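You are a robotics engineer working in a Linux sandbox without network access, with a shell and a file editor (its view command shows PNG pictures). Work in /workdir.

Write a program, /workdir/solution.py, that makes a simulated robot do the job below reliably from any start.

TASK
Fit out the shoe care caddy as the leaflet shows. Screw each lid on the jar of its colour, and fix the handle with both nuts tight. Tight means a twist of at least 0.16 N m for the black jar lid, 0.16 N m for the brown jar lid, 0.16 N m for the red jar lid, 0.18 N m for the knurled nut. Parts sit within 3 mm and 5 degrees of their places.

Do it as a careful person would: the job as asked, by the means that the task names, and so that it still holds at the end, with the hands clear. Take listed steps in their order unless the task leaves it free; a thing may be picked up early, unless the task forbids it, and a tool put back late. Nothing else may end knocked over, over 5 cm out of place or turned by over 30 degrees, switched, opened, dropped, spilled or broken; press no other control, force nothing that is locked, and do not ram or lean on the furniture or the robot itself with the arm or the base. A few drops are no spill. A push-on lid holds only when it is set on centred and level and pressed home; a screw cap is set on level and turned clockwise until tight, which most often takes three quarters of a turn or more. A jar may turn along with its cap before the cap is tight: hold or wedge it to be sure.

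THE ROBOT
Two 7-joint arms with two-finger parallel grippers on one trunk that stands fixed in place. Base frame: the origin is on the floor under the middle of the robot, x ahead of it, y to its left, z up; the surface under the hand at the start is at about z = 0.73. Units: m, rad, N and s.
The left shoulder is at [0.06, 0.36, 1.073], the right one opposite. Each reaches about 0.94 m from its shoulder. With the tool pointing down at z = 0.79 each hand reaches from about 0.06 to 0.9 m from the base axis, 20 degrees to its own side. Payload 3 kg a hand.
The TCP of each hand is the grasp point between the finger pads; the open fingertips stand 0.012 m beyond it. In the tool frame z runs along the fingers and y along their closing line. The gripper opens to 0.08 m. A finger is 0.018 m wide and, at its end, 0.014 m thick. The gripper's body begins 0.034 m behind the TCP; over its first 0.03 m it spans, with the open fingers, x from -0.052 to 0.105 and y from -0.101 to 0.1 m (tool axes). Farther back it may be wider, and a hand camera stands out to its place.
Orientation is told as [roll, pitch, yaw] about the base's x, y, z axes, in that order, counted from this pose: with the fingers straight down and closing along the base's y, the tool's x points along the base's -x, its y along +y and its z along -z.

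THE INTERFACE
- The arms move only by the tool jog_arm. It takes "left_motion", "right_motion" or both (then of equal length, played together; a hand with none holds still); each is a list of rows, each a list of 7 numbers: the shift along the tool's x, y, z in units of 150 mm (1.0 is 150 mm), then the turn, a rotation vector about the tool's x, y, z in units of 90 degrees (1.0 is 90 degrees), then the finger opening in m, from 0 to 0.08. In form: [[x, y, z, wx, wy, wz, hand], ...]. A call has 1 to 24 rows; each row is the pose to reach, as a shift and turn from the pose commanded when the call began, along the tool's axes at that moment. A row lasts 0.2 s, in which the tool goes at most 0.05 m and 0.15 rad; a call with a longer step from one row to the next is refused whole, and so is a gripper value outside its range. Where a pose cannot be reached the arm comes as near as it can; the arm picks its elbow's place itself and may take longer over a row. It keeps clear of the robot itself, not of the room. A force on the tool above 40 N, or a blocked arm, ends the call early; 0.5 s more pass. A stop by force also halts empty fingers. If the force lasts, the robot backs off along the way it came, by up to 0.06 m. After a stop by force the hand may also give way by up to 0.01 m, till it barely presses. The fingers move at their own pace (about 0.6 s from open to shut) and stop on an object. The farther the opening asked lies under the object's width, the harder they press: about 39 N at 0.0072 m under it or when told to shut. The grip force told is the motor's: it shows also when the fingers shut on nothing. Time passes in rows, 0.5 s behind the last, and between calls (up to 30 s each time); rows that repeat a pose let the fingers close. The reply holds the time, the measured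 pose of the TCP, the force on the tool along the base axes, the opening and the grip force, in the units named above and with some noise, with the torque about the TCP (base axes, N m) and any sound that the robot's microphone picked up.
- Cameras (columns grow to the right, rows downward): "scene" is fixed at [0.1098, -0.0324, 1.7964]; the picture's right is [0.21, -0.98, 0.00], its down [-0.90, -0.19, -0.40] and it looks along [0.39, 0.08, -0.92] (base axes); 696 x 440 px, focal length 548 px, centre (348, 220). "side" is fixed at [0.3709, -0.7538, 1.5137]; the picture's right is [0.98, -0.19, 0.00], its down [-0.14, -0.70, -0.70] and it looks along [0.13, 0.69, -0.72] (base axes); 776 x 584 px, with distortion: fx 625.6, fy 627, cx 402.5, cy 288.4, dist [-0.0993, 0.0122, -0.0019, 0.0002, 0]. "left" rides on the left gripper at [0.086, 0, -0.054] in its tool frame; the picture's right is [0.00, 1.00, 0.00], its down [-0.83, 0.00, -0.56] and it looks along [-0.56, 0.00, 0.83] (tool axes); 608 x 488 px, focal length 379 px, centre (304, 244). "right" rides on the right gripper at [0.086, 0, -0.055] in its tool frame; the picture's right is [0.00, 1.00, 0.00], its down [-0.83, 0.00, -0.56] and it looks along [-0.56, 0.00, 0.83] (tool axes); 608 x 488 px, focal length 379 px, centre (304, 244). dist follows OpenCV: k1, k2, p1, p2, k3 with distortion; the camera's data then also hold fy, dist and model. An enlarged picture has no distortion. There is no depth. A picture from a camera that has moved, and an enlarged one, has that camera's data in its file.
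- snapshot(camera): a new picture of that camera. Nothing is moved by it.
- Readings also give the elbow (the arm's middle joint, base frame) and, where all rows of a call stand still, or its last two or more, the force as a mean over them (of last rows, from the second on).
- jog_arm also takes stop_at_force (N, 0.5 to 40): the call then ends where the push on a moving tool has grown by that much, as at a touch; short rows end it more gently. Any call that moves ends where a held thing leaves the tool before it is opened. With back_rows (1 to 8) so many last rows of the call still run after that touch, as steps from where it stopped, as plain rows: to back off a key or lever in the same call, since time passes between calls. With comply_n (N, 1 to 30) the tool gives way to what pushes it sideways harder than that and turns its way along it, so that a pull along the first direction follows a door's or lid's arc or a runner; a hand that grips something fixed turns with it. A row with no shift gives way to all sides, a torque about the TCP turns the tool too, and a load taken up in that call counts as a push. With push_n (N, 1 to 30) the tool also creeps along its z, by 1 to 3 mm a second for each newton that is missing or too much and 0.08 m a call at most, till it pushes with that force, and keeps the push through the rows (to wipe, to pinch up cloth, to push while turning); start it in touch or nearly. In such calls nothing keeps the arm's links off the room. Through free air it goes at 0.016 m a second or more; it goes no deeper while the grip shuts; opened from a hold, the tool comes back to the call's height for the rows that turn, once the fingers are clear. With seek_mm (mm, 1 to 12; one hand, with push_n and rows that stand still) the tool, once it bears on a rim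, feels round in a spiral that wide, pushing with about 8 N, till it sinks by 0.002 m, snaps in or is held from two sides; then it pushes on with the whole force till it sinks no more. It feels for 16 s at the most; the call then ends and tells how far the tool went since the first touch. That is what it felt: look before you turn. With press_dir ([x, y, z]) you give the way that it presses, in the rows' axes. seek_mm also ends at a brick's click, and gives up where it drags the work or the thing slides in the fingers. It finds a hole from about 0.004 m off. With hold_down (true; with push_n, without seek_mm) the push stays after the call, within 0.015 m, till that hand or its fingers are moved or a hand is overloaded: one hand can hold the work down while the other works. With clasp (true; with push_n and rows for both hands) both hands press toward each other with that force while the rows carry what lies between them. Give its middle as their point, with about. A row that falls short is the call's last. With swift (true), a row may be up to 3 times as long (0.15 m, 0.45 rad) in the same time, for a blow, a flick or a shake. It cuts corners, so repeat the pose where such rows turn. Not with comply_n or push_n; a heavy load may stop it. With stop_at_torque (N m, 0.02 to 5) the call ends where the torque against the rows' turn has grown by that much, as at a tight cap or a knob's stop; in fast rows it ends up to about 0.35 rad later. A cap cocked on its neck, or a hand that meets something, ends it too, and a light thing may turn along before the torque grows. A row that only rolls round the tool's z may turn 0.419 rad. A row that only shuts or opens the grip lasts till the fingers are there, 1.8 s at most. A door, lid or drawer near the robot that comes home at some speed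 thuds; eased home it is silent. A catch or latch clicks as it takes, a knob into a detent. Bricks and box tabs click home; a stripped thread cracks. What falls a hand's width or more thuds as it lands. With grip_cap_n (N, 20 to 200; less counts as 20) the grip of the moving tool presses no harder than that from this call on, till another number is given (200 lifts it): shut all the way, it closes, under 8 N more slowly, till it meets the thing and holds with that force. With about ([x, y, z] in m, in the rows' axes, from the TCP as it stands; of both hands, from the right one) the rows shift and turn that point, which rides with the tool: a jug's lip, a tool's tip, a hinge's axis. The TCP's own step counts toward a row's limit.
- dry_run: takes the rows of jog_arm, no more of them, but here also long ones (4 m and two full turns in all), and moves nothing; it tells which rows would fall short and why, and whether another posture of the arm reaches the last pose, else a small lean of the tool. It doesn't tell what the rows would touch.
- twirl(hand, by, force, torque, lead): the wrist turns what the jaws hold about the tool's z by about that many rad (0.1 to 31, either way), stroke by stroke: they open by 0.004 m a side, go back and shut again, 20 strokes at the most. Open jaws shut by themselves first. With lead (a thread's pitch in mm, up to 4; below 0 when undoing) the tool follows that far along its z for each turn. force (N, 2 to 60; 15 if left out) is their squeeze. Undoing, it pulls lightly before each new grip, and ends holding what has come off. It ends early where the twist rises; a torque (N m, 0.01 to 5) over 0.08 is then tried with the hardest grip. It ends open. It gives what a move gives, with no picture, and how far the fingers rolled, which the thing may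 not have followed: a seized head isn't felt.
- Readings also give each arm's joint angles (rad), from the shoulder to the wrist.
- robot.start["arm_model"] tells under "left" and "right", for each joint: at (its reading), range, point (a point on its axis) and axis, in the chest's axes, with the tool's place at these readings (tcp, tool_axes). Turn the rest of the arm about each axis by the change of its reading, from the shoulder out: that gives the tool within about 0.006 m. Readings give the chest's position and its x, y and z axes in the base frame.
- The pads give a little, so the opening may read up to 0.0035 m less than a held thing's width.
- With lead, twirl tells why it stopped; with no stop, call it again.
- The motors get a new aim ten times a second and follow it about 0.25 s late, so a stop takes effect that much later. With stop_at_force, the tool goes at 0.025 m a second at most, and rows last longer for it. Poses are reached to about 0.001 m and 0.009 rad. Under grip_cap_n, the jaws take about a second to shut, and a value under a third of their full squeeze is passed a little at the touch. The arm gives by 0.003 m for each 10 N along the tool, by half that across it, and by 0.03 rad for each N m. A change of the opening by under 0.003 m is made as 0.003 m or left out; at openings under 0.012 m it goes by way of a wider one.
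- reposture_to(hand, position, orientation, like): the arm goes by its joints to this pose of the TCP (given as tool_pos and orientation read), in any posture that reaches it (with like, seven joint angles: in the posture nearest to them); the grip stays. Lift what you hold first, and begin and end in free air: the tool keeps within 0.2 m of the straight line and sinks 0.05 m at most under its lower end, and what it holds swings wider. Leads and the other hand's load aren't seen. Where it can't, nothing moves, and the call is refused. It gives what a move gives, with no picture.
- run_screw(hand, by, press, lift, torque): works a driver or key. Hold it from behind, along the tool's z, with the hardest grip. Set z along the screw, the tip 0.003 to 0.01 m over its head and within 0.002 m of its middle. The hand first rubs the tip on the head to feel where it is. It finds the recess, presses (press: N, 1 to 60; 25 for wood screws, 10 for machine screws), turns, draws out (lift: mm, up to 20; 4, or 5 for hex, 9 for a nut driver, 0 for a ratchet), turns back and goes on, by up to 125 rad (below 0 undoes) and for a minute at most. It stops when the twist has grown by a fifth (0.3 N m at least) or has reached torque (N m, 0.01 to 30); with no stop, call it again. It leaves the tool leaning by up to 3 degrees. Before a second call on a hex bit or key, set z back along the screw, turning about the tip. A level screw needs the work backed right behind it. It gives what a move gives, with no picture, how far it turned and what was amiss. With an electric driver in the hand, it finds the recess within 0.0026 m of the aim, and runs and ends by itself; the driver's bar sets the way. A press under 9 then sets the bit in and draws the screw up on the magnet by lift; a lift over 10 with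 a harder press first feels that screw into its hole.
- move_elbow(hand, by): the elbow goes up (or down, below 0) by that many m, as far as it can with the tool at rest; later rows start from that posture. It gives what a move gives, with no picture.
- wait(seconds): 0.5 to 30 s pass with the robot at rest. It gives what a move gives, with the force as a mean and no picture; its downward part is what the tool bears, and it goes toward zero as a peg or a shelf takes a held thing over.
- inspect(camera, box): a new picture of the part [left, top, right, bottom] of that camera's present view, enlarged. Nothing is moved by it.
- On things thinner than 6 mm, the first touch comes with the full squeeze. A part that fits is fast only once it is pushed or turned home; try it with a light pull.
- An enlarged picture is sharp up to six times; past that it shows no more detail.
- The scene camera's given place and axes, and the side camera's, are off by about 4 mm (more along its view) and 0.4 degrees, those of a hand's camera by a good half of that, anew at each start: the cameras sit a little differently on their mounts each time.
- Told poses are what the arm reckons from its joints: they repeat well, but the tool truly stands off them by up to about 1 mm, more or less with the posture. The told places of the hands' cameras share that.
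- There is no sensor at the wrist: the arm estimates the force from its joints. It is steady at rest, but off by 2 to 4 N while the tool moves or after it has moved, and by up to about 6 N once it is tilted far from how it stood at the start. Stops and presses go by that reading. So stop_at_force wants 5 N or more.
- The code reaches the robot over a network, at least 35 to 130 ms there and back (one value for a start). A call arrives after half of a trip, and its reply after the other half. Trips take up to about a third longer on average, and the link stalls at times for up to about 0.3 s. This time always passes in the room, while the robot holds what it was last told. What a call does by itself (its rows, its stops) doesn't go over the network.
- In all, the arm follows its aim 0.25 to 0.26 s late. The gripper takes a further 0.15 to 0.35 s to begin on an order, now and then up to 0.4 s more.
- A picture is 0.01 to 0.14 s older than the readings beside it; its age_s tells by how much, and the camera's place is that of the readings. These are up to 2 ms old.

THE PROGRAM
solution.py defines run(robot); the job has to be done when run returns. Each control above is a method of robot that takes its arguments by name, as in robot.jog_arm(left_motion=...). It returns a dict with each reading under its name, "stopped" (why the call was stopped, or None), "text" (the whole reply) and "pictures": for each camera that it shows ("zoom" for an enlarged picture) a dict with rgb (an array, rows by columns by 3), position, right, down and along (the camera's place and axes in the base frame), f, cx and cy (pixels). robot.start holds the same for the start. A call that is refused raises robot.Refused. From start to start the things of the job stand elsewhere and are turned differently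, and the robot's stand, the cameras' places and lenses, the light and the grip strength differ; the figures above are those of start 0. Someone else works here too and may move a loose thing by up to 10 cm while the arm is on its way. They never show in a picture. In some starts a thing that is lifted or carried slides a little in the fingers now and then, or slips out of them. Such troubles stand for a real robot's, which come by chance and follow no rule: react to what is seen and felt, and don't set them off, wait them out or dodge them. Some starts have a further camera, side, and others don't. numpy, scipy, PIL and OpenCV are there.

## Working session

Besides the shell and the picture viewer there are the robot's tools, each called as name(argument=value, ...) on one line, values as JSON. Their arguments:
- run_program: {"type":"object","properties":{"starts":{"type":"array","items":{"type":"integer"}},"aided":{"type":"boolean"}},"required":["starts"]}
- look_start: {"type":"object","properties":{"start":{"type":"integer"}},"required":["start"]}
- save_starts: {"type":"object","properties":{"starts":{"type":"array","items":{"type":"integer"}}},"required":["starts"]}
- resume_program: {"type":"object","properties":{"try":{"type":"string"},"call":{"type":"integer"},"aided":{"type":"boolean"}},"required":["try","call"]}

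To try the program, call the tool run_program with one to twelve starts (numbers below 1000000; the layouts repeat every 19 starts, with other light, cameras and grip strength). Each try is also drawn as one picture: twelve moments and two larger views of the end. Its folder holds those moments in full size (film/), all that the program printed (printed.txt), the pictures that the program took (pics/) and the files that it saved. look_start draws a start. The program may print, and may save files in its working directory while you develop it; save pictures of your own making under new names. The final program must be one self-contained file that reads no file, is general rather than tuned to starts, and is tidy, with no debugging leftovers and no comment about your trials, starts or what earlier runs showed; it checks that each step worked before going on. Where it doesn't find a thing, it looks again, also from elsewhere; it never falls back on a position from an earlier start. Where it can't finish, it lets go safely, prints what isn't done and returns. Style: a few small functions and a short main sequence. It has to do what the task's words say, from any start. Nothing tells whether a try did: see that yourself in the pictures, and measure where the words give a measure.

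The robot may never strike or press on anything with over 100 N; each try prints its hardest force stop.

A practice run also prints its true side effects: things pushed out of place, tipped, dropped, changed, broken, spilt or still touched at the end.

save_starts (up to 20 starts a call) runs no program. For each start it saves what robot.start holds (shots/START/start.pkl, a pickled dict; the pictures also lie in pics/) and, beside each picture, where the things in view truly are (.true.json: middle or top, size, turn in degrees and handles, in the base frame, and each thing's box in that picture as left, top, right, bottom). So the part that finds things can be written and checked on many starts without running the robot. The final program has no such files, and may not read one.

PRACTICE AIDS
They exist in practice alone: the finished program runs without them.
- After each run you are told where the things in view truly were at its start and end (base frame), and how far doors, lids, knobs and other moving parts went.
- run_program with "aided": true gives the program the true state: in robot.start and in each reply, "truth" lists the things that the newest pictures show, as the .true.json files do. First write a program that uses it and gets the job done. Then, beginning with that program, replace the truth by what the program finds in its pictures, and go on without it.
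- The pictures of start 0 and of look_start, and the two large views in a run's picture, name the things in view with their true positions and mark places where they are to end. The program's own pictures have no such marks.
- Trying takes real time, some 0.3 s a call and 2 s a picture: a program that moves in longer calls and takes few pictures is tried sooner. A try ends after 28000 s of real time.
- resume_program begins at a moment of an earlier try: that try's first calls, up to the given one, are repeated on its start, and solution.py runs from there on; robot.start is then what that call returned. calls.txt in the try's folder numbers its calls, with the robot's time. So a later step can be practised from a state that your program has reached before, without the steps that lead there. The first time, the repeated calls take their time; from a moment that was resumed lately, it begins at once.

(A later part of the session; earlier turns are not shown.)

View /workdir/pics/sheet0.png

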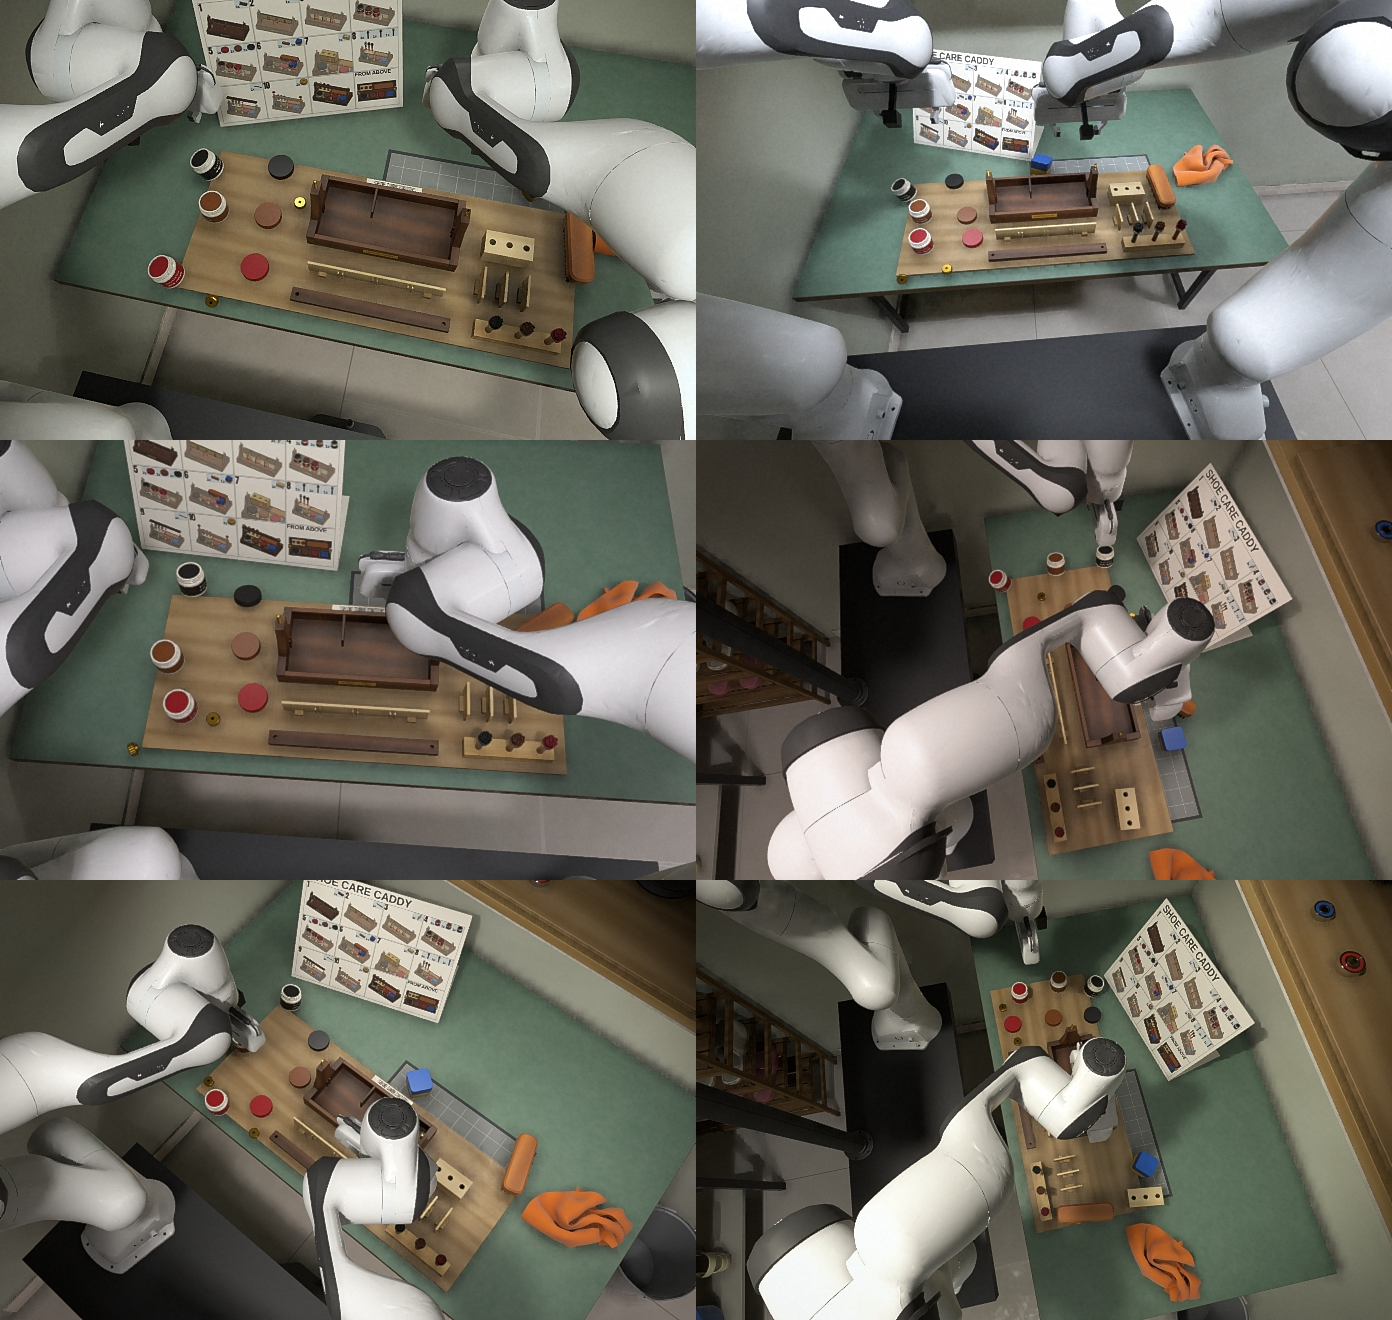

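View /workdir/pics/sheet1.png

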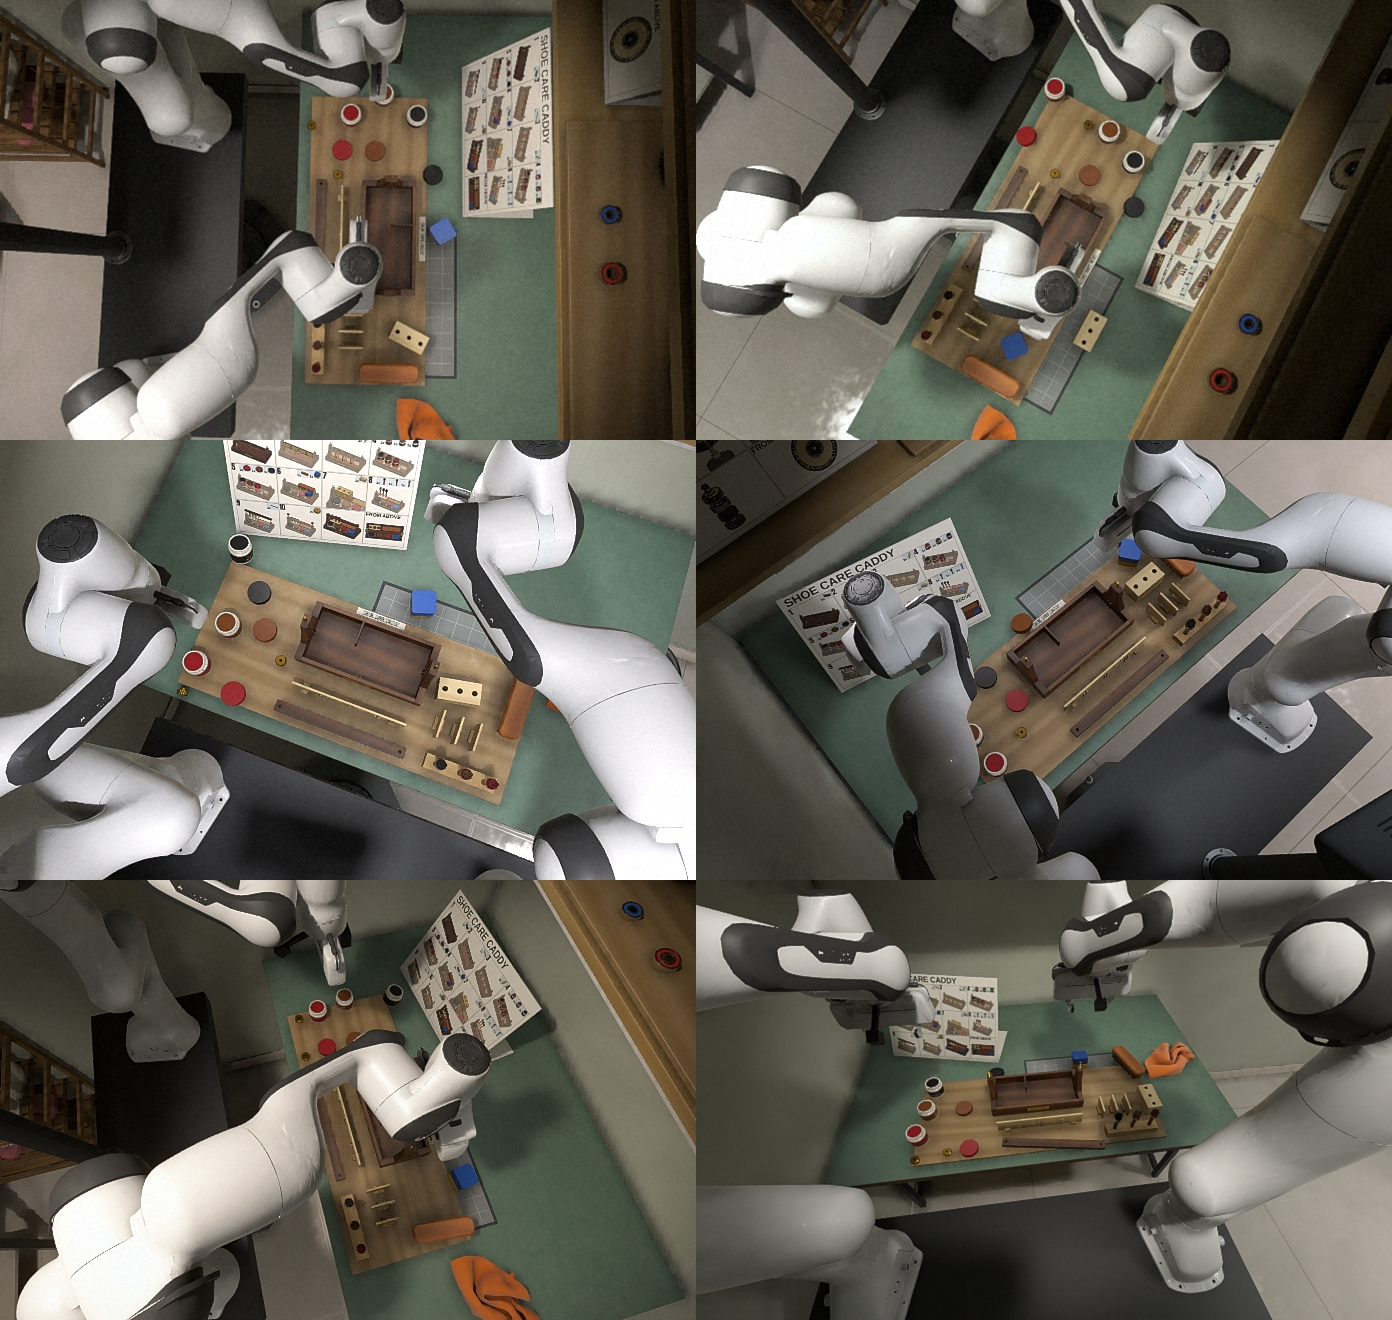

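View /workdir/pics/sheet2.png

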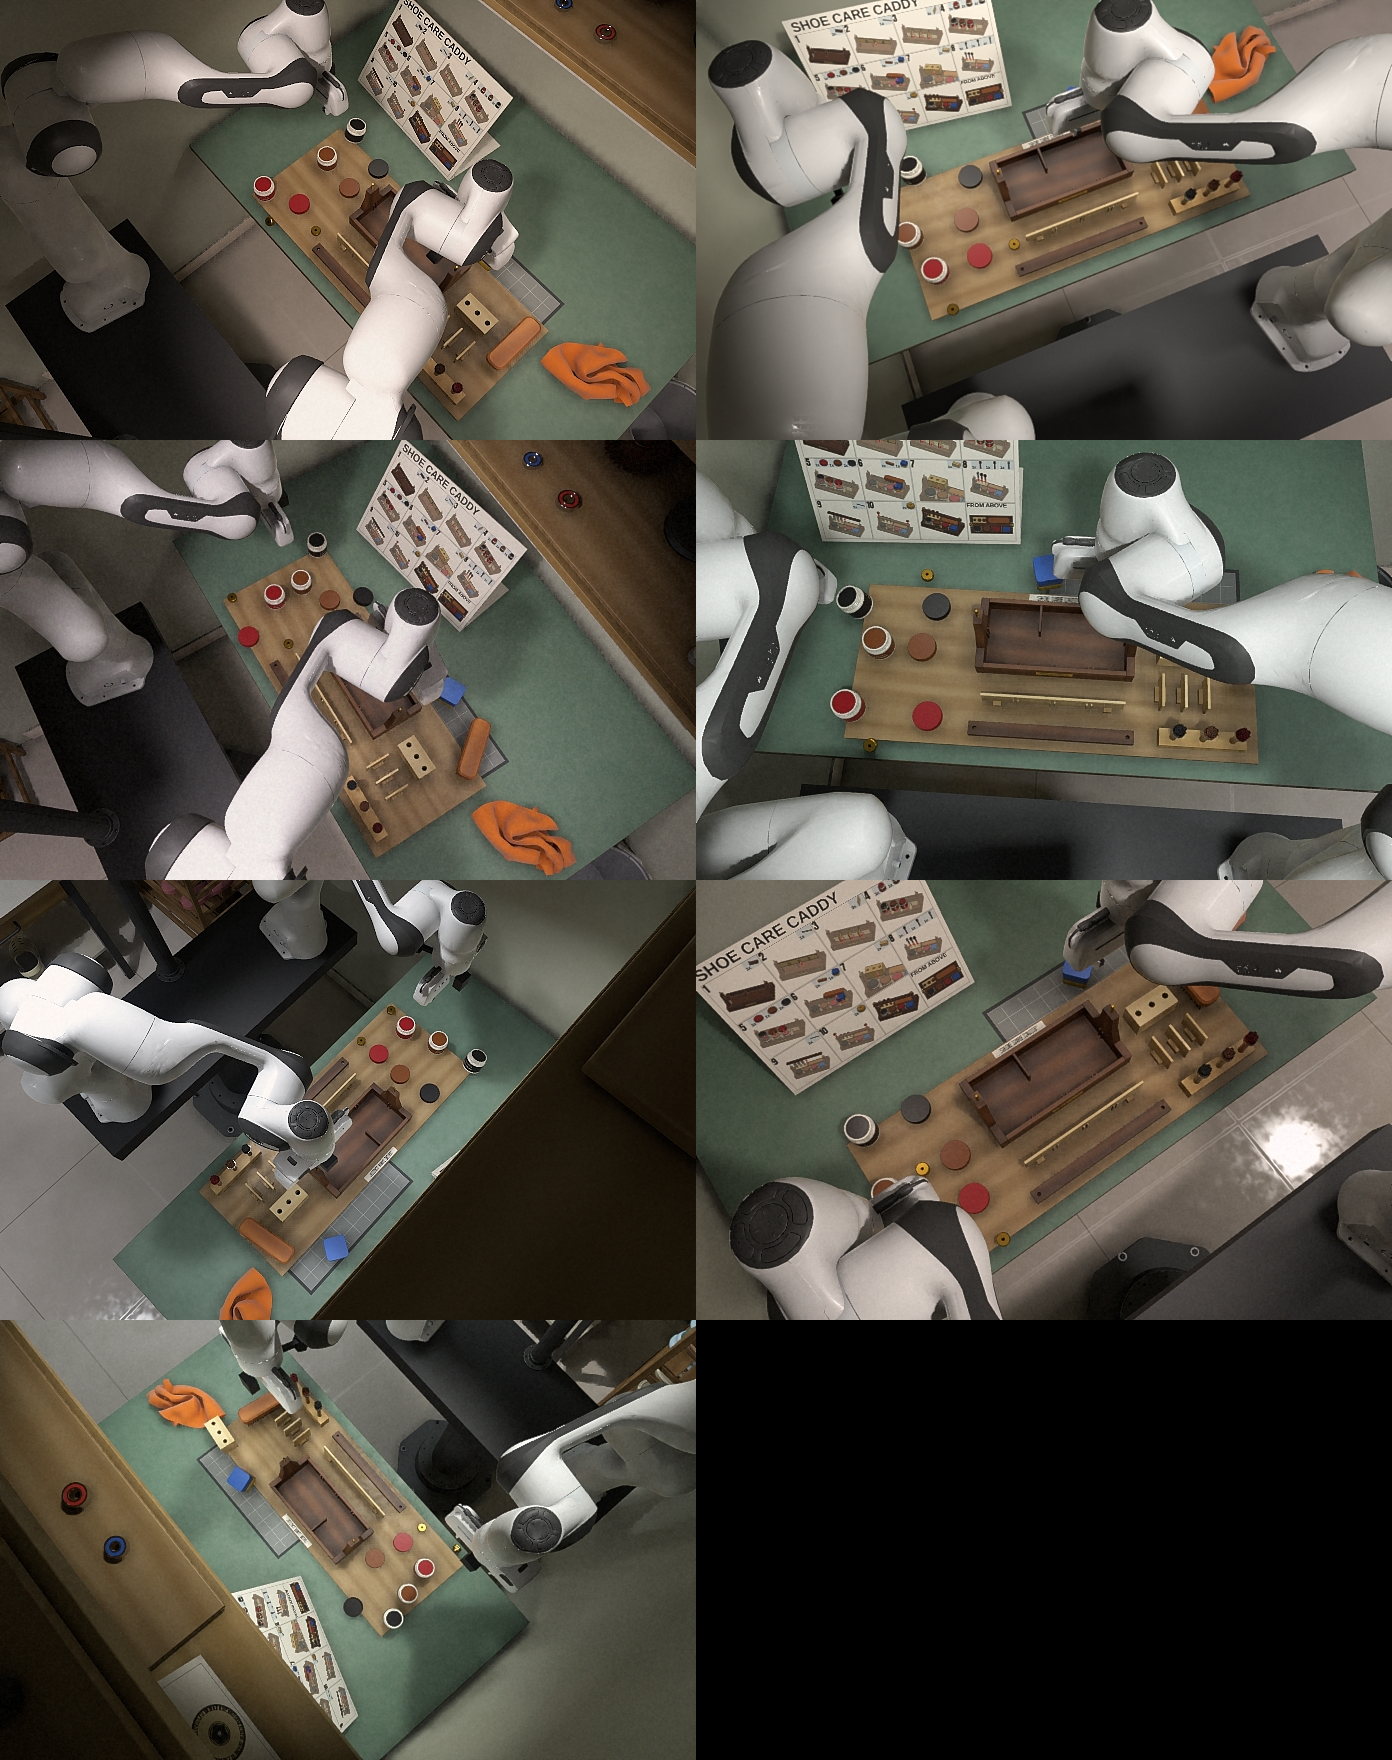

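```bash
cd /workdir; sed -n 131,400p truth_all.txt | awk '{$1=$1};1' | sed 's/\[0\.[0-9]*, 0\.0[0-9]*, 0\.0[0-9]*\] \(-\?[0-9.]*\) \([0-9]*\) \[/ \1 \2 [/; s/{}//' | grep -v "cream dauber" ; python3 -c "
import pickle
for s in range(19):
    d=pickle.load(open(f'shots/{s}/start.pkl','rb'))
    print(s,d['left_tool_pos'],d['left_orientation'],d['right_tool_pos'],d['right_orientation'],d['chest position'],{c:(p['rgb'].shape[:2],p['f'],'dist' in p) for c,p in d['pictures'].items()}, d['pictures']['scene']['position'])
"
```

```text
red cream jar [0.257, 0.268, 0.766]  175.0 0 [0.741, 0.79] 
shine sponge [0.489, -0.367, 0.765]  -39.0 0 [0.741, 0.789] 
short divider [0.373, -0.398, 0.763]  -90.0 0 [0.741, 0.785] 
short divider [0.373, -0.356, 0.763]  -90.0 0 [0.741, 0.785] 
short divider [0.373, -0.314, 0.763]  -90.0 0 [0.741, 0.785] 
--- 8
black cream jar [0.6, 0.465, 0.76]  3.0 13 [0.729, 0.791] 
black jar lid [0.518, 0.384, 0.748]  73.0 0 [0.741, 0.755] 
brown cream jar [0.416, 0.415, 0.766]  167.0 0 [0.741, 0.79] 
brown jar lid [0.438, 0.336, 0.748]  -90.0 0 [0.741, 0.755] 
caddy handle [0.285, 0.091, 0.748]  -90.0 0 [0.741, 0.755] 
dauber block [0.455, -0.13, 0.763]  101.0 0 [0.741, 0.785] 
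horsehair brush [0.473, -0.261, 0.763]  0.0 0 [0.741, 0.786] 
long divider [0.341, 0.091, 0.763]  -90.0 0 [0.741, 0.785] 
red cream jar [0.308, 0.447, 0.766]  -173.0 0 [0.741, 0.79] 
shine sponge [0.625, 0.011, 0.754]  -161.0 0 [0.73, 0.778] 
short divider [0.373, -0.198, 0.763]  -90.0 0 [0.741, 0.785] 
short divider [0.373, -0.156, 0.763]  -90.0 0 [0.741, 0.785] 
short divider [0.373, -0.114, 0.763]  -90.0 0 [0.741, 0.785] 
--- 9
black cream jar [0.558, 0.26, 0.766]  57.0 0 [0.741, 0.79] 
black jar lid [0.533, 0.116, 0.748]  -109.0 0 [0.741, 0.755] 
brown cream jar [0.438, 0.236, 0.766]  -90.0 0 [0.741, 0.79] 
brown jar lid [0.586, -0.046, 0.744]  78.0 17 [0.728, 0.761] 
caddy handle [0.285, -0.109, 0.748]  -90.0 0 [0.741, 0.755] 
dauber block [0.458, -0.354, 0.763]  -90.0 0 [0.741, 0.785] 
horsehair brush [0.473, -0.461, 0.763]  0.0 0 [0.741, 0.786] 
long divider [0.341, -0.109, 0.763]  -90.0 0 [0.741, 0.785] 
red cream jar [0.348, 0.236, 0.766]  -90.0 0 [0.741, 0.79] 
shine sponge [0.543, -0.384, 0.765]  -143.0 0 [0.741, 0.789] 
short divider [0.373, -0.398, 0.763]  -90.0 0 [0.741, 0.785] 
short divider [0.373, -0.356, 0.763]  -90.0 0 [0.741, 0.785] 
short divider [0.373, -0.314, 0.763]  -90.0 0 [0.741, 0.785] 
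--- 10
black cream jar [0.745, 0.303, 0.761]  34.0 15 [0.727, 0.795] 
black jar lid [0.709, 0.152, 0.748]  -113.0 0 [0.741, 0.755] 
brown cream jar [0.591, 0.325, 0.766]  -50.0 0 [0.741, 0.79] 
brown jar lid [0.588, 0.186, 0.748]  -90.0 0 [0.741, 0.755] 
caddy handle [0.435, -0.059, 0.748]  -90.0 0 [0.741, 0.755] 
dauber block [0.777, -0.069, 0.752]  -151.0 0 [0.73, 0.774] 
horsehair brush [0.652, -0.406, 0.763]  -6.0 0 [0.741, 0.786] 
long divider [0.491, -0.059, 0.763]  -90.0 0 [0.741, 0.785] 
red cream jar [0.5, 0.305, 0.766]  76.0 0 [0.741, 0.79] 
shine sponge [0.749, -0.295, 0.76]  7.0 15 [0.729, 0.79] 
short divider [0.523, -0.348, 0.763]  -90.0 0 [0.741, 0.785] 
short divider [0.523, -0.306, 0.763]  -90.0 0 [0.741, 0.785] 
short divider [0.523, -0.264, 0.763]  -90.0 0 [0.741, 0.785] 
--- 11
black cream jar [0.578, 0.286, 0.766]  -90.0 0 [0.741, 0.79] 
black jar lid [0.642, 0.074, 0.743]  18.0 14 [0.728, 0.759] 
brown cream jar [0.481, 0.298, 0.766]  4.0 0 [0.741, 0.79] 
brown jar lid [0.488, 0.186, 0.748]  -90.0 0 [0.741, 0.755] 
caddy handle [0.318, -0.09, 0.748]  -99.0 0 [0.741, 0.755] 
dauber block [0.435, -0.428, 0.763]  2.0 0 [0.741, 0.785] 
horsehair brush [0.613, -0.413, 0.763]  20.0 0 [0.741, 0.786] 
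long divider [0.391, -0.059, 0.763]  -90.0 0 [0.741, 0.785] 
red cream jar [0.389, 0.318, 0.766]  38.0 0 [0.741, 0.79] 
shine sponge [0.653, -0.239, 0.759]  88.0 13 [0.729, 0.789] 
short divider [0.423, -0.348, 0.763]  -90.0 0 [0.741, 0.785] 
short divider [0.423, -0.306, 0.763]  -90.0 0 [0.741, 0.785] 
short divider [0.423, -0.264, 0.763]  -90.0 0 [0.741, 0.785] 
--- 12
black cream jar [0.791, 0.285, 0.761]  81.0 18 [0.728, 0.795] 
black jar lid [0.762, 0.158, 0.748]  116.0 0 [0.741, 0.755] 
brown cream jar [0.671, 0.267, 0.766]  -166.0 0 [0.741, 0.79] 
brown jar lid [0.663, 0.166, 0.748]  104.0 0 [0.741, 0.755] 
caddy handle [0.485, -0.059, 0.748]  -90.0 0 [0.741, 0.755] 
dauber block [0.658, -0.304, 0.763]  -90.0 0 [0.741, 0.785] 
horsehair brush [0.673, -0.411, 0.763]  0.0 0 [0.741, 0.786] 
long divider [0.541, -0.059, 0.763]  -90.0 0 [0.741, 0.785] 
red cream jar [0.486, 0.309, 0.766]  -55.0 0 [0.741, 0.79] 
shine sponge [0.8, -0.219, 0.759]  1.0 14 [0.729, 0.789] 
short divider [0.573, -0.348, 0.763]  -90.0 0 [0.741, 0.785] 
short divider [0.573, -0.306, 0.763]  -90.0 0 [0.741, 0.785] 
short divider [0.573, -0.264, 0.763]  -90.0 0 [0.741, 0.785] 
--- 13
black cream jar [0.644, 0.315, 0.761]  -153.0 16 [0.727, 0.795] 
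black jar lid [0.585, 0.193, 0.748]  -14.0 0 [0.741, 0.755] 
brown cream jar [0.495, 0.366, 0.766]  44.0 0 [0.741, 0.79] 
brown jar lid [0.488, 0.236, 0.748]  -90.0 0 [0.741, 0.755] 
caddy handle [0.333, 0.015, 0.748]  -90.0 0 [0.741, 0.755] 
dauber block [0.508, -0.254, 0.763]  -90.0 0 [0.741, 0.785] 
horsehair brush [0.523, -0.361, 0.763]  0.0 0 [0.741, 0.786] 
long divider [0.391, -0.009, 0.763]  -90.0 0 [0.741, 0.785] 
red cream jar [0.398, 0.336, 0.766]  -90.0 0 [0.741, 0.79] 
shine sponge [0.668, -0.112, 0.754]  -124.0 0 [0.73, 0.778] 
short divider [0.423, -0.298, 0.763]  -90.0 0 [0.741, 0.785] 
short divider [0.423, -0.256, 0.763]  -90.0 0 [0.741, 0.785] 
short divider [0.423, -0.214, 0.763]  -90.0 0 [0.741, 0.785] 
--- 14
black cream jar [0.654, 0.38, 0.766]  26.0 0 [0.741, 0.791] 
black jar lid [0.685, 0.187, 0.745]  -102.0 17 [0.728, 0.761] 
brown cream jar [0.559, 0.302, 0.766]  82.0 0 [0.741, 0.79] 
brown jar lid [0.601, 0.224, 0.748]  17.0 0 [0.741, 0.755] 
caddy handle [0.385, -0.009, 0.748]  -90.0 0 [0.741, 0.755] 
dauber block [0.558, -0.254, 0.763]  -90.0 0 [0.741, 0.785] 
horsehair brush [0.689, -0.309, 0.762]  36.0 8 [0.728, 0.795] 
long divider [0.441, -0.009, 0.763]  -90.0 0 [0.741, 0.785] 
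red cream jar [0.477, 0.302, 0.766]  2.0 0 [0.741, 0.79] 
shine sponge [0.727, -0.163, 0.754]  -64.0 0 [0.73, 0.778] 
short divider [0.473, -0.298, 0.763]  -90.0 0 [0.741, 0.785] 
short divider [0.473, -0.256, 0.763]  -90.0 0 [0.741, 0.785] 
short divider [0.473, -0.214, 0.763]  -90.0 0 [0.741, 0.785] 
--- 15
black cream jar [0.522, 0.448, 0.761]  63.0 18 [0.726, 0.796] 
black jar lid [0.528, 0.286, 0.748]  -90.0 0 [0.741, 0.755] 
brown cream jar [0.438, 0.386, 0.766]  -90.0 0 [0.741, 0.79] 
brown jar lid [0.44, 0.304, 0.748]  -27.0 0 [0.741, 0.755] 
caddy handle [0.285, 0.041, 0.748]  -90.0 0 [0.741, 0.755] 
dauber block [0.458, -0.204, 0.763]  -90.0 0 [0.741, 0.785] 
horsehair brush [0.473, -0.311, 0.763]  0.0 0 [0.741, 0.786] 
long divider [0.341, 0.041, 0.763]  -90.0 0 [0.741, 0.785] 
red cream jar [0.31, 0.424, 0.766]  172.0 0 [0.741, 0.79] 
shine sponge [0.614, 0.066, 0.754]  -76.0 0 [0.73, 0.778] 
short divider [0.373, -0.248, 0.763]  -90.0 0 [0.741, 0.785] 
short divider [0.373, -0.206, 0.763]  -90.0 0 [0.741, 0.785] 
short divider [0.373, -0.164, 0.763]  -90.0 0 [0.741, 0.785] 
--- 16
black cream jar [0.711, 0.394, 0.762]  -22.0 22 [0.726, 0.799] 
black jar lid [0.678, 0.236, 0.748]  -90.0 0 [0.741, 0.755] 
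brown cream jar [0.597, 0.364, 0.766]  69.0 0 [0.741, 0.79] 
brown jar lid [0.579, 0.222, 0.748]  162.0 0 [0.741, 0.755] 
caddy handle [0.435, -0.009, 0.748]  -90.0 0 [0.741, 0.755] 
dauber block [0.608, -0.254, 0.763]  -90.0 0 [0.741, 0.785] 
horsehair brush [0.634, -0.361, 0.763]  -171.0 0 [0.741, 0.786] 
long divider [0.491, -0.009, 0.763]  -90.0 0 [0.741, 0.785] 
red cream jar [0.498, 0.336, 0.766]  -90.0 0 [0.741, 0.79] 
shine sponge [0.776, -0.254, 0.754]  57.0 0 [0.73, 0.778] 
short divider [0.523, -0.298, 0.763]  -90.0 0 [0.741, 0.785] 
short divider [0.523, -0.256, 0.763]  -90.0 0 [0.741, 0.785] 
short divider [0.523, -0.214, 0.763]  -90.0 0 [0.741, 0.785] 
--- 17
black cream jar [0.721, 0.339, 0.766]  -145.0 0 [0.741, 0.79] 
black jar lid [0.704, 0.235, 0.748]  -157.0 0 [0.741, 0.755] 
brown cream jar [0.591, 0.358, 0.766]  -154.0 0 [0.741, 0.79] 
brown jar lid [0.585, 0.221, 0.748]  -15.0 0 [0.741, 0.755] 
caddy handle [0.435, -0.009, 0.748]  -90.0 0 [0.741, 0.755] 
dauber block [0.608, -0.254, 0.763]  -90.0 0 [0.741, 0.785] 
horsehair brush [0.623, -0.361, 0.763]  0.0 0 [0.741, 0.786] 
long divider [0.491, -0.009, 0.763]  -90.0 0 [0.741, 0.785] 
red cream jar [0.49, 0.365, 0.766]  -156.0 0 [0.741, 0.79] 
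shine sponge [0.764, -0.191, 0.754]  39.0 0 [0.73, 0.778] 
short divider [0.523, -0.298, 0.763]  -90.0 0 [0.741, 0.785] 
short divider [0.523, -0.256, 0.763]  -90.0 0 [0.741, 0.785] 
short divider [0.523, -0.214, 0.763]  -90.0 0 [0.741, 0.785] 
--- 18
black cream jar [0.714, 0.311, 0.766]  160.0 0 [0.741, 0.79] 
black jar lid [0.779, 0.217, 0.746]  -95.0 20 [0.729, 0.763] 
brown cream jar [0.638, 0.286, 0.766]  -90.0 0 [0.741, 0.79] 
brown jar lid [0.641, 0.151, 0.748]  164.0 0 [0.741, 0.755] 
caddy handle [0.485, -0.059, 0.748]  -90.0 0 [0.741, 0.755] 
dauber block [0.752, -0.425, 0.763]  84.0 0 [0.741, 0.785] 
horsehair brush [0.601, -0.413, 0.763]  -8.0 0 [0.741, 0.786] 
long divider [0.541, -0.059, 0.763]  -90.0 0 [0.741, 0.785] 
red cream jar [0.555, 0.263, 0.766]  -176.0 0 [0.741, 0.79] 
shine sponge [0.791, -0.277, 0.761]  -166.0 15 [0.729, 0.793] 
short divider [0.573, -0.348, 0.763]  -90.0 0 [0.741, 0.785] 
short divider [0.573, -0.306, 0.763]  -90.0 0 [0.741, 0.785] 
short divider [0.573, -0.264, 0.763]  -90.0 0 [0.741, 0.785] 
0 [0.5454, 0.357, 1.0805] [0.0, 0.0, 0.0] [0.674, -0.1327, 1.0059] [0.0, 0.0, 0.0] [-0.0, 0.0002, 1.0733] {'scene': ((440, 696), 548.5, False), 'right': ((488, 608), 379.3, False), 'left': ((488, 608), 379.3, False), 'side': ((584, 776), 625.6, True)} [ 0.1098 -0.0324  1.7964]
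1 [0.534, 0.2187, 1.0722] [0.0, 0.0, 0.0] [0.5505, -0.14, 1.0069] [0.0, 0.0, 0.002] [0.0001, 0.0001, 1.0731] {'scene': ((440, 696), 341.0, False), 'right': ((488, 608), 379.3, False), 'left': ((488, 608), 379.3, False), 'side': ((584, 776), 709.2, True)} [-0.0886 -0.0066  1.5062]
2 [0.4627, 0.4346, 1.0688] [0.0, 0.0, 0.0] [0.4821, -0.0594, 1.0356] [0.0, -0.002, -0.002] [0.0004, 0.0001, 1.0728] {'scene': ((440, 696), 604.4, False), 'right': ((488, 608), 379.3, False), 'left': ((488, 608), 379.3, False), 'side': ((584, 776), 508.0, True)} [0.0538 0.024  1.8356]
3 [0.5441, 0.2401, 1.0237] [0.0, 0.0, 0.002] [0.5539, -0.1618, 1.0518] [0.0, 0.002, 0.0] [0.0002, 0.0, 1.073] {'scene': ((440, 696), 401.1, False), 'right': ((488, 608), 379.3, False), 'left': ((488, 608), 379.3, False), 'side': ((584, 776), 731.8, True)} [ 0.3234 -0.3485  1.8387]
4 [0.4312, 0.3556, 1.0997] [0.0, 0.0, 0.0] [0.4066, -0.0542, 1.066] [-0.002, 0.002, 0.002] [0.0, -0.0002, 1.0729] {'scene': ((440, 696), 604.4, False), 'right': ((488, 608), 379.3, False), 'left': ((488, 608), 379.3, False), 'side': ((584, 776), 611.1, True)} [ 0.1424 -0.1897  2.1472]
5 [0.4235, 0.3513, 1.0544] [0.0, 0.0, 0.002] [0.4799, -0.0707, 1.0077] [0.0, 0.0, 0.0] [0.0001, -0.0001, 1.0728] {'scene': ((440, 696), 364.4, False), 'right': ((488, 608), 379.3, False), 'left': ((488, 608), 379.3, False), 'side': ((584, 776), 731.8, True)} [ 0.3438 -0.2601  1.8167]
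6 [0.5199, 0.426, 0.9988] [0.0, 0.002, 0.002] [0.4833, -0.0387, 0.9983] [0.0, 0.002, 0.002] [0.0, 0.0002, 1.073] {'scene': ((440, 696), 551.2, False), 'right': ((488, 608), 379.3, False), 'left': ((488, 608), 379.3, False), 'side': ((584, 776), 731.8, True)} [ 0.4665 -0.052   2.2378]
7 [0.5335, 0.2587, 1.0642] [0.0, 0.0, 0.0] [0.502, -0.1988, 1.0318] [0.002, 0.0, -0.002] [-0.0, 0.0001, 1.0731] {'scene': ((440, 696), 557.8, False), 'right': ((488, 608), 379.3, False), 'left': ((488, 608), 379.3, False), 'side': ((584, 776), 647.4, True)} [ 0.4718 -0.1975  2.2179]
8 [0.363, 0.4541, 1.0196] [0.002, 0.0, -0.002] [0.6687, -0.0269, 1.0446] [0.0, 0.0, 0.0] [-0.0, -0.0, 1.073] {'scene': ((440, 696), 470.8, False), 'right': ((488, 608), 379.3, False), 'left': ((488, 608), 379.3, False), 'side': ((584, 776), 731.8, True)} [0.2465 0.0585 1.8286]
9 [0.6236, 0.2353, 1.0041] [0.0, 0.0, 0.0] [0.4757, -0.268, 1.0989] [0.0, 0.002, 0.0] [0.0001, -0.0001, 1.073] {'scene': ((440, 696), 604.4, False), 'right': ((488, 608), 379.3, False), 'left': ((488, 608), 379.3, False), 'side': ((584, 776), 637.3, True)} [0.1048 0.293  2.1879]
10 [0.5219, 0.2097, 1.1034] [0.0, -0.001, 0.0] [0.6311, -0.1839, 1.0553] [0.0, 0.0, 0.0] [0.0, -0.0001, 1.073] {'scene': ((440, 696), 391.6, False), 'right': ((488, 608), 379.3, False), 'left': ((488, 608), 379.3, False), 'side': ((584, 776), 731.8, True)} [ 0.415  -0.3775  1.8077]
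11 [0.4812, 0.2693, 1.073] [0.0, 0.0, 0.0] [0.5633, -0.2148, 1.0524] [0.0, 0.002, 0.002] [-0.0001, -0.0, 1.0729] {'scene': ((440, 696), 280.1, False), 'right': ((488, 608), 379.3, False), 'left': ((488, 608), 379.3, False), 'side': ((584, 776), 731.8, True)} [-0.0892 -0.0099  1.5059]
12 [0.6449, 0.2665, 1.082] [0.0, 0.0, 0.0] [0.6666, -0.1871, 1.0302] [0.0, 0.0, 0.0] [0.0001, -0.0001, 1.073] {'scene': ((440, 696), 590.0, False), 'right': ((488, 608), 379.3, False), 'left': ((488, 608), 379.3, False), 'side': ((584, 776), 731.8, True)} [ 0.1896 -0.3773  2.1706]
13 [0.534, 0.3706, 1.0844] [-0.002, 0.0, 0.0] [0.4816, -0.062, 1.028] [0.0, 0.0, 0.0] [-0.0001, -0.0001, 1.073] {'scene': ((440, 696), 485.6, False), 'right': ((488, 608), 379.3, False), 'left': ((488, 608), 379.3, False), 'side': ((584, 776), 569.9, True)} [0.1257 0.1821 1.8231]
14 [0.5226, 0.3534, 1.0208] [-0.002, 0.0, 0.002] [0.5753, -0.1101, 1.0733] [0.0, 0.0, 0.002] [0.0001, -0.0, 1.0729] {'scene': ((440, 696), 563.1, False), 'right': ((488, 608), 379.3, False), 'left': ((488, 608), 379.3, False), 'side': ((584, 776), 731.8, True)} [ 0.2948 -0.3628  2.1373]
15 [0.376, 0.4309, 1.1018] [0.0, 0.0, 0.0] [0.4825, -0.0498, 0.9965] [-0.002, 0.002, 0.0] [0.0, 0.0, 1.0729] {'scene': ((440, 696), 592.9, False), 'right': ((488, 608), 379.3, False), 'left': ((488, 608), 379.3, False), 'side': ((584, 776), 731.8, True)} [0.0637 0.0357 1.8528]
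16 [0.5567, 0.3582, 1.0525] [0.0, 0.0, 0.0] [0.6186, -0.1459, 1.013] [-0.002, -0.002, 0.002] [-0.0001, 0.0001, 1.0728] {'scene': ((440, 696), 539.5, False), 'right': ((488, 608), 379.3, False), 'left': ((488, 608), 379.3, False), 'side': ((584, 776), 566.0, True)} [ 0.8463 -0.2939  2.1985]
17 [0.4777, 0.3574, 1.0682] [0.0, 0.0, 0.002] [0.6398, -0.1635, 1.0485] [0.0, 0.0, 0.0] [0.0002, -0.0001, 1.0729] {'scene': ((440, 696), 576.1, False), 'right': ((488, 608), 379.3, False), 'left': ((488, 608), 379.3, False), 'side': ((584, 776), 642.1, True)} [0.3233 0.1958 1.8218]
18 [0.5001, 0.2933, 1.0425] [0.0, 0.0, 0.002] [0.6077, -0.2707, 1.0841] [0.0, 0.0, 0.002] [-0.0001, -0.0001, 1.0728] {'scene': ((440, 696), 402.0, False), 'right': ((488, 608), 379.3, False), 'left': ((488, 608), 379.3, False), 'side': ((584, 776), 731.8, True)} [0.7759 0.192  1.8974]
```

```bash
mkdir -p /workdir/dev; cd /workdir; cat > dev/lib0.py <<'EOF'
import numpy as np, cv2, pickle
from scipy.spatial.transform import Rotation as Rot
DOWN = np.diag([-1.0, 1.0, -1.0])
def rpy(r=0,p=0,y=0):
    return Rot.from_euler('xyz',[r,p,y]).as_matrix() @ DOWN
class Arm:
    def __init__(s, robot, side):
        s.robot, s.side = robot, side
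        s.read(robot.start); s.open = 0.08
    def read(s, r):
        s.r = r
        s.p = np.array(r[s.side+'_tool_pos']); s.R = rpy(*r[s.side+'_orientation'])
    def rows(s, p, R, op, step=0.04):
        d = s.R.T @ (np.array(p)-s.p); w = Rot.from_matrix(s.R.T @ R).as_rotvec()
        n = int(max(1, np.ceil(np.linalg.norm(d)/step), np.ceil(np.linalg.norm(w)/0.14)))
        return [[*(d*k/n/0.15), *(w*k/n/(np.pi/2)), op] for k in range(1,n+1)]
    def go(s, p, R=None, op=None, step=0.04, **kw):
        R = s.R if R is None else R
        if op is not None: s.open = op
        while True:
            rows = s.rows(p,R,s.open,step)
            r = s.robot.jog_arm(**{s.side+'_motion': [[float(v) for v in x] for x in rows[:24]]}, **kw)
            s.read(r)
            if len(rows) <= 24 or r['stopped']: return r
EOF
cat dev/lib0.py > solution.py; cat >> solution.py <<'EOF'
def run(robot):
    import time
    L, R = Arm(robot,'left'), Arm(robot,'right')
    t=time.time()
    r = R.go([0.45,-0.45,1.1]); print(r['text']); print(r['pictures'].keys(), time.time()-t)
    ld = [t for t in robot.start['truth'] if t['name']=='long divider'][0]['centre']
    print([t['name'] for t in robot.start['truth']])
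    x,y = ld[0],ld[1]
    r = L.go([x+0.2,y+0.2,1.1], rpy(0,-0.3,0)); print(r['text'])
    r = robot.snapshot(camera='left'); print(r['text'], time.time()-t)
    r = robot.inspect(camera='left', box=[150,50,450,350]); print(r['text'], {k:v for k,v in r['pictures']['zoom'].items() if k!='rgb'}, r['pictures']['zoom']['rgb'].shape)
    r = L.go([0.45,0.5,1.1], rpy(0,0,0))
    r = robot.snapshot(camera='scene'); print(time.time()-t)
    print([t['name'] for t in r['truth']])
    r = robot.inspect(camera='scene', box=[180,0,420,130])
EOF
```

```text
(no output)
```

run_program(starts=[0], aided=true)

```text
start 0: the program ran to its end; ended at 9 s after 7 calls; force stops 0; side effects: none; picture: runs/002_start0/film.png
truly, at the start (base frame, m): long divider middle [0.441, -0.009, 0.763], turned -90.0 degrees; short divider middle [0.473, -0.214, 0.763], turned -90.0 degrees; short divider middle [0.473, -0.256, 0.763], turned -90.0 degrees; short divider middle [0.473, -0.298, 0.763], turned -90.0 degrees; black cream jar middle [0.621, 0.393, 0.763], turned 10.0 degrees; black cream dauber middle [0.388, -0.234, 0.789], turned -90.0 degrees; brown cream jar middle [0.527, 0.347, 0.766], turned -124.0 degrees; brown cream dauber middle [0.388, -0.289, 0.789], turned -90.0 degrees; red cream jar middle [0.375, 0.398, 0.762], turned -29.0 degrees; red cream dauber middle [0.388, -0.344, 0.789], turned -90.0 degrees; dauber block middle [0.558, -0.254, 0.763], turned -90.0 degrees; shine sponge middle [0.724, -0.301, 0.754], turned 131.0 degrees; horsehair brush middle [0.591, -0.391, 0.763], turned -175.0 degrees; caddy handle middle [0.385, -0.009, 0.748], turned -90.0 degrees; black jar lid middle [0.655, 0.239, 0.748], turned -113.0 degrees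; brown jar lid middle [0.538, 0.236, 0.748], turned -90.0 degrees
truly, at the end (base frame, m): long divider middle [0.441, -0.009, 0.763], turned -90.0 degrees; short divider middle [0.473, -0.214, 0.763], turned -90.0 degrees; short divider middle [0.473, -0.256, 0.763], turned -90.0 degrees; short divider middle [0.473, -0.298, 0.763], turned -90.0 degrees; black cream jar middle [0.621, 0.393, 0.763], turned 10.0 degrees; black cream dauber middle [0.388, -0.234, 0.789], turned -90.0 degrees; brown cream jar middle [0.527, 0.347, 0.766], turned -124.0 degrees; brown cream dauber middle [0.388, -0.289, 0.789], turned -90.0 degrees; red cream jar middle [0.375, 0.398, 0.762], turned -29.0 degrees; red cream dauber middle [0.388, -0.344, 0.789], turned -90.0 degrees; dauber block middle [0.558, -0.254, 0.763], turned -90.0 degrees; shine sponge middle [0.724, -0.301, 0.754], turned 131.0 degrees; horsehair brush middle [0.591, -0.391, 0.763], turned -175.0 degrees; caddy handle middle [0.385, -0.009, 0.748], turned -90.0 degrees; black jar lid middle [0.655, 0.239, 0.748], turned -113.0 degrees; brown jar lid middle [0.538, 0.236, 0.748], turned -90.0 degrees
56, 0.3571, 1.0804]
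left_orientation: [0.0, 0.0, 0.0]
left_force: [-0.2, -1.1, 2.1]
left_wrist_torque: [0.29, 0.0, -0.06]
left_opening: 0.0799
left_finger_force: 0.1
left_joint angles: [0.003, -0.192, 0.003, 2.262, 0.002, 1.072, 0.005]
left_elbow: [0.081, 0.36, 1.3987]
right_tool_pos: [0.4493, -0.4496, 1.1001]
right_orientation: [0.002, -0.002, 0.0]
right_force: [0.4, -0.7, -0.2]
right_wrist_torque: [0.05, -0.07, -0.04]
right_opening: 0.0799
right_finger_force: 0.0
right_joint angles: [-0.009, -0.489, -0.195, 2.477, -0.098, 1.145, -0.143]
right_elbow: [-0.0172, -0.375, 1.3901]
right joints allow a turn about the tool's z of: [3.316, -4.363]
chest position: [0.0001, 0.0003, 1.0733]
chest axes: [[1.0, -0.0001, -0.0001], [0.0001, 1.0, -0.0001], [0.0001, 0.0001, 1.0]]
dict_keys([]) 1.2046148777008057
['long divider', 'short divider', 'short divider', 'short divider', 'black cream jar', 'black cream dauber', 'brown cream jar', 'brown cream dauber', 'red cream jar', 'red cream dauber', 'dauber block', 'shine sponge', 'horsehair brush', 'caddy handle', 'black jar lid', 'brown jar lid']
clock: 5.0
left_tool_pos: [0.6408, 0.1919, 1.0998]
left_orientation: [0.0, -0.297, 0.003]
left_force: [-0.1, 0.4, 0.7]
left_wrist_torque: [-0.03, 0.03, -0.26]
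left_opening: 0.0799
left_finger_force: 0.0
left_joint angles: [0.124, 0.014, 0.176, 2.065, -0.126, 0.785, 0.379]
left_elbow: [0.1432, 0.3349, 1.388]
right_tool_pos: [0.4501, -0.45, 1.1]
right_orientation: [0.0, 0.0, 0.0]
right_force: [0.2, -0.1, 0.2]
right_wrist_torque: [0.08, -0.12, -0.21]
right_opening: 0.0799
right_finger_force: 0.0
right_joint angles: [-0.009, -0.485, -0.195, 2.473, -0.099, 1.147, -0.141]
right_elbow: [-0.016, -0.3749, 1.3899]
left joints allow a turn about the tool's z of: [4.014, -1.571]
chest position: [-0.0, 0.0002, 1.0733]
chest axes: [[1.0, 0.0, 0.0], [0.0, 1.0, 0.0], [0.0, 0.0, 1.0]]
taken 2.7046146392822266
1.63 times; it has an f, cx and cy of its own {'position': array([0.5437, 0.1919, 1.1275]), 'right': array([-4.6e-03,  1.0e+00, -9.0e-04]), 'down': array([0.6257, 0.0037, 0.78  ]), 'along': array([ 0.78  ,  0.0031, -0.6257]), 'f': 616.9, 'cx': 310.5, 'cy': 315.6, 'age_s': 0.023} (488, 608, 3)
4.943816423416138
['long divider', 'short divider', 'short divider', 'short divider', 'black cream jar', 'black cream dauber', 'brown cream jar', 'brown cream dauber', 'red cream jar', 'red cream dauber', 'dauber block', 'shine sponge', 'horsehair brush', 'caddy handle', 'black jar lid', 'brown jar lid']
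```

```bash
cd /workdir; ls -R runs/002_start0; cat runs/002_start0/calls.txt
```

```text
runs/002_start0:
calls.txt
film
film.png
pics
printed.txt
solution.py

runs/002_start0/film:
00_0s.png
01_0s.png
02_5s.png
03_5s.png
04_5s.png
05_5s.png
06_9s.png
07_9s.png
08_9s.png
09_9s.png
10_9s.png
11_9s.png

runs/002_start0/pics:
000_left.json
000_left.png
000_right.json
000_right.png
000_scene.json
000_scene.png
000_side.json
000_side.png
003_left.json
003_left.png
005_zoom.json
005_zoom.png
007_scene.json
007_scene.png
008_zoom.json
008_zoom.png
1 2.6 s jog_arm
2 5.0 s jog_arm
3 5.0 s snapshot
4 5.1 s inspect
5 8.5 s jog_arm
6 8.6 s snapshot
7 8.7 s inspect
```

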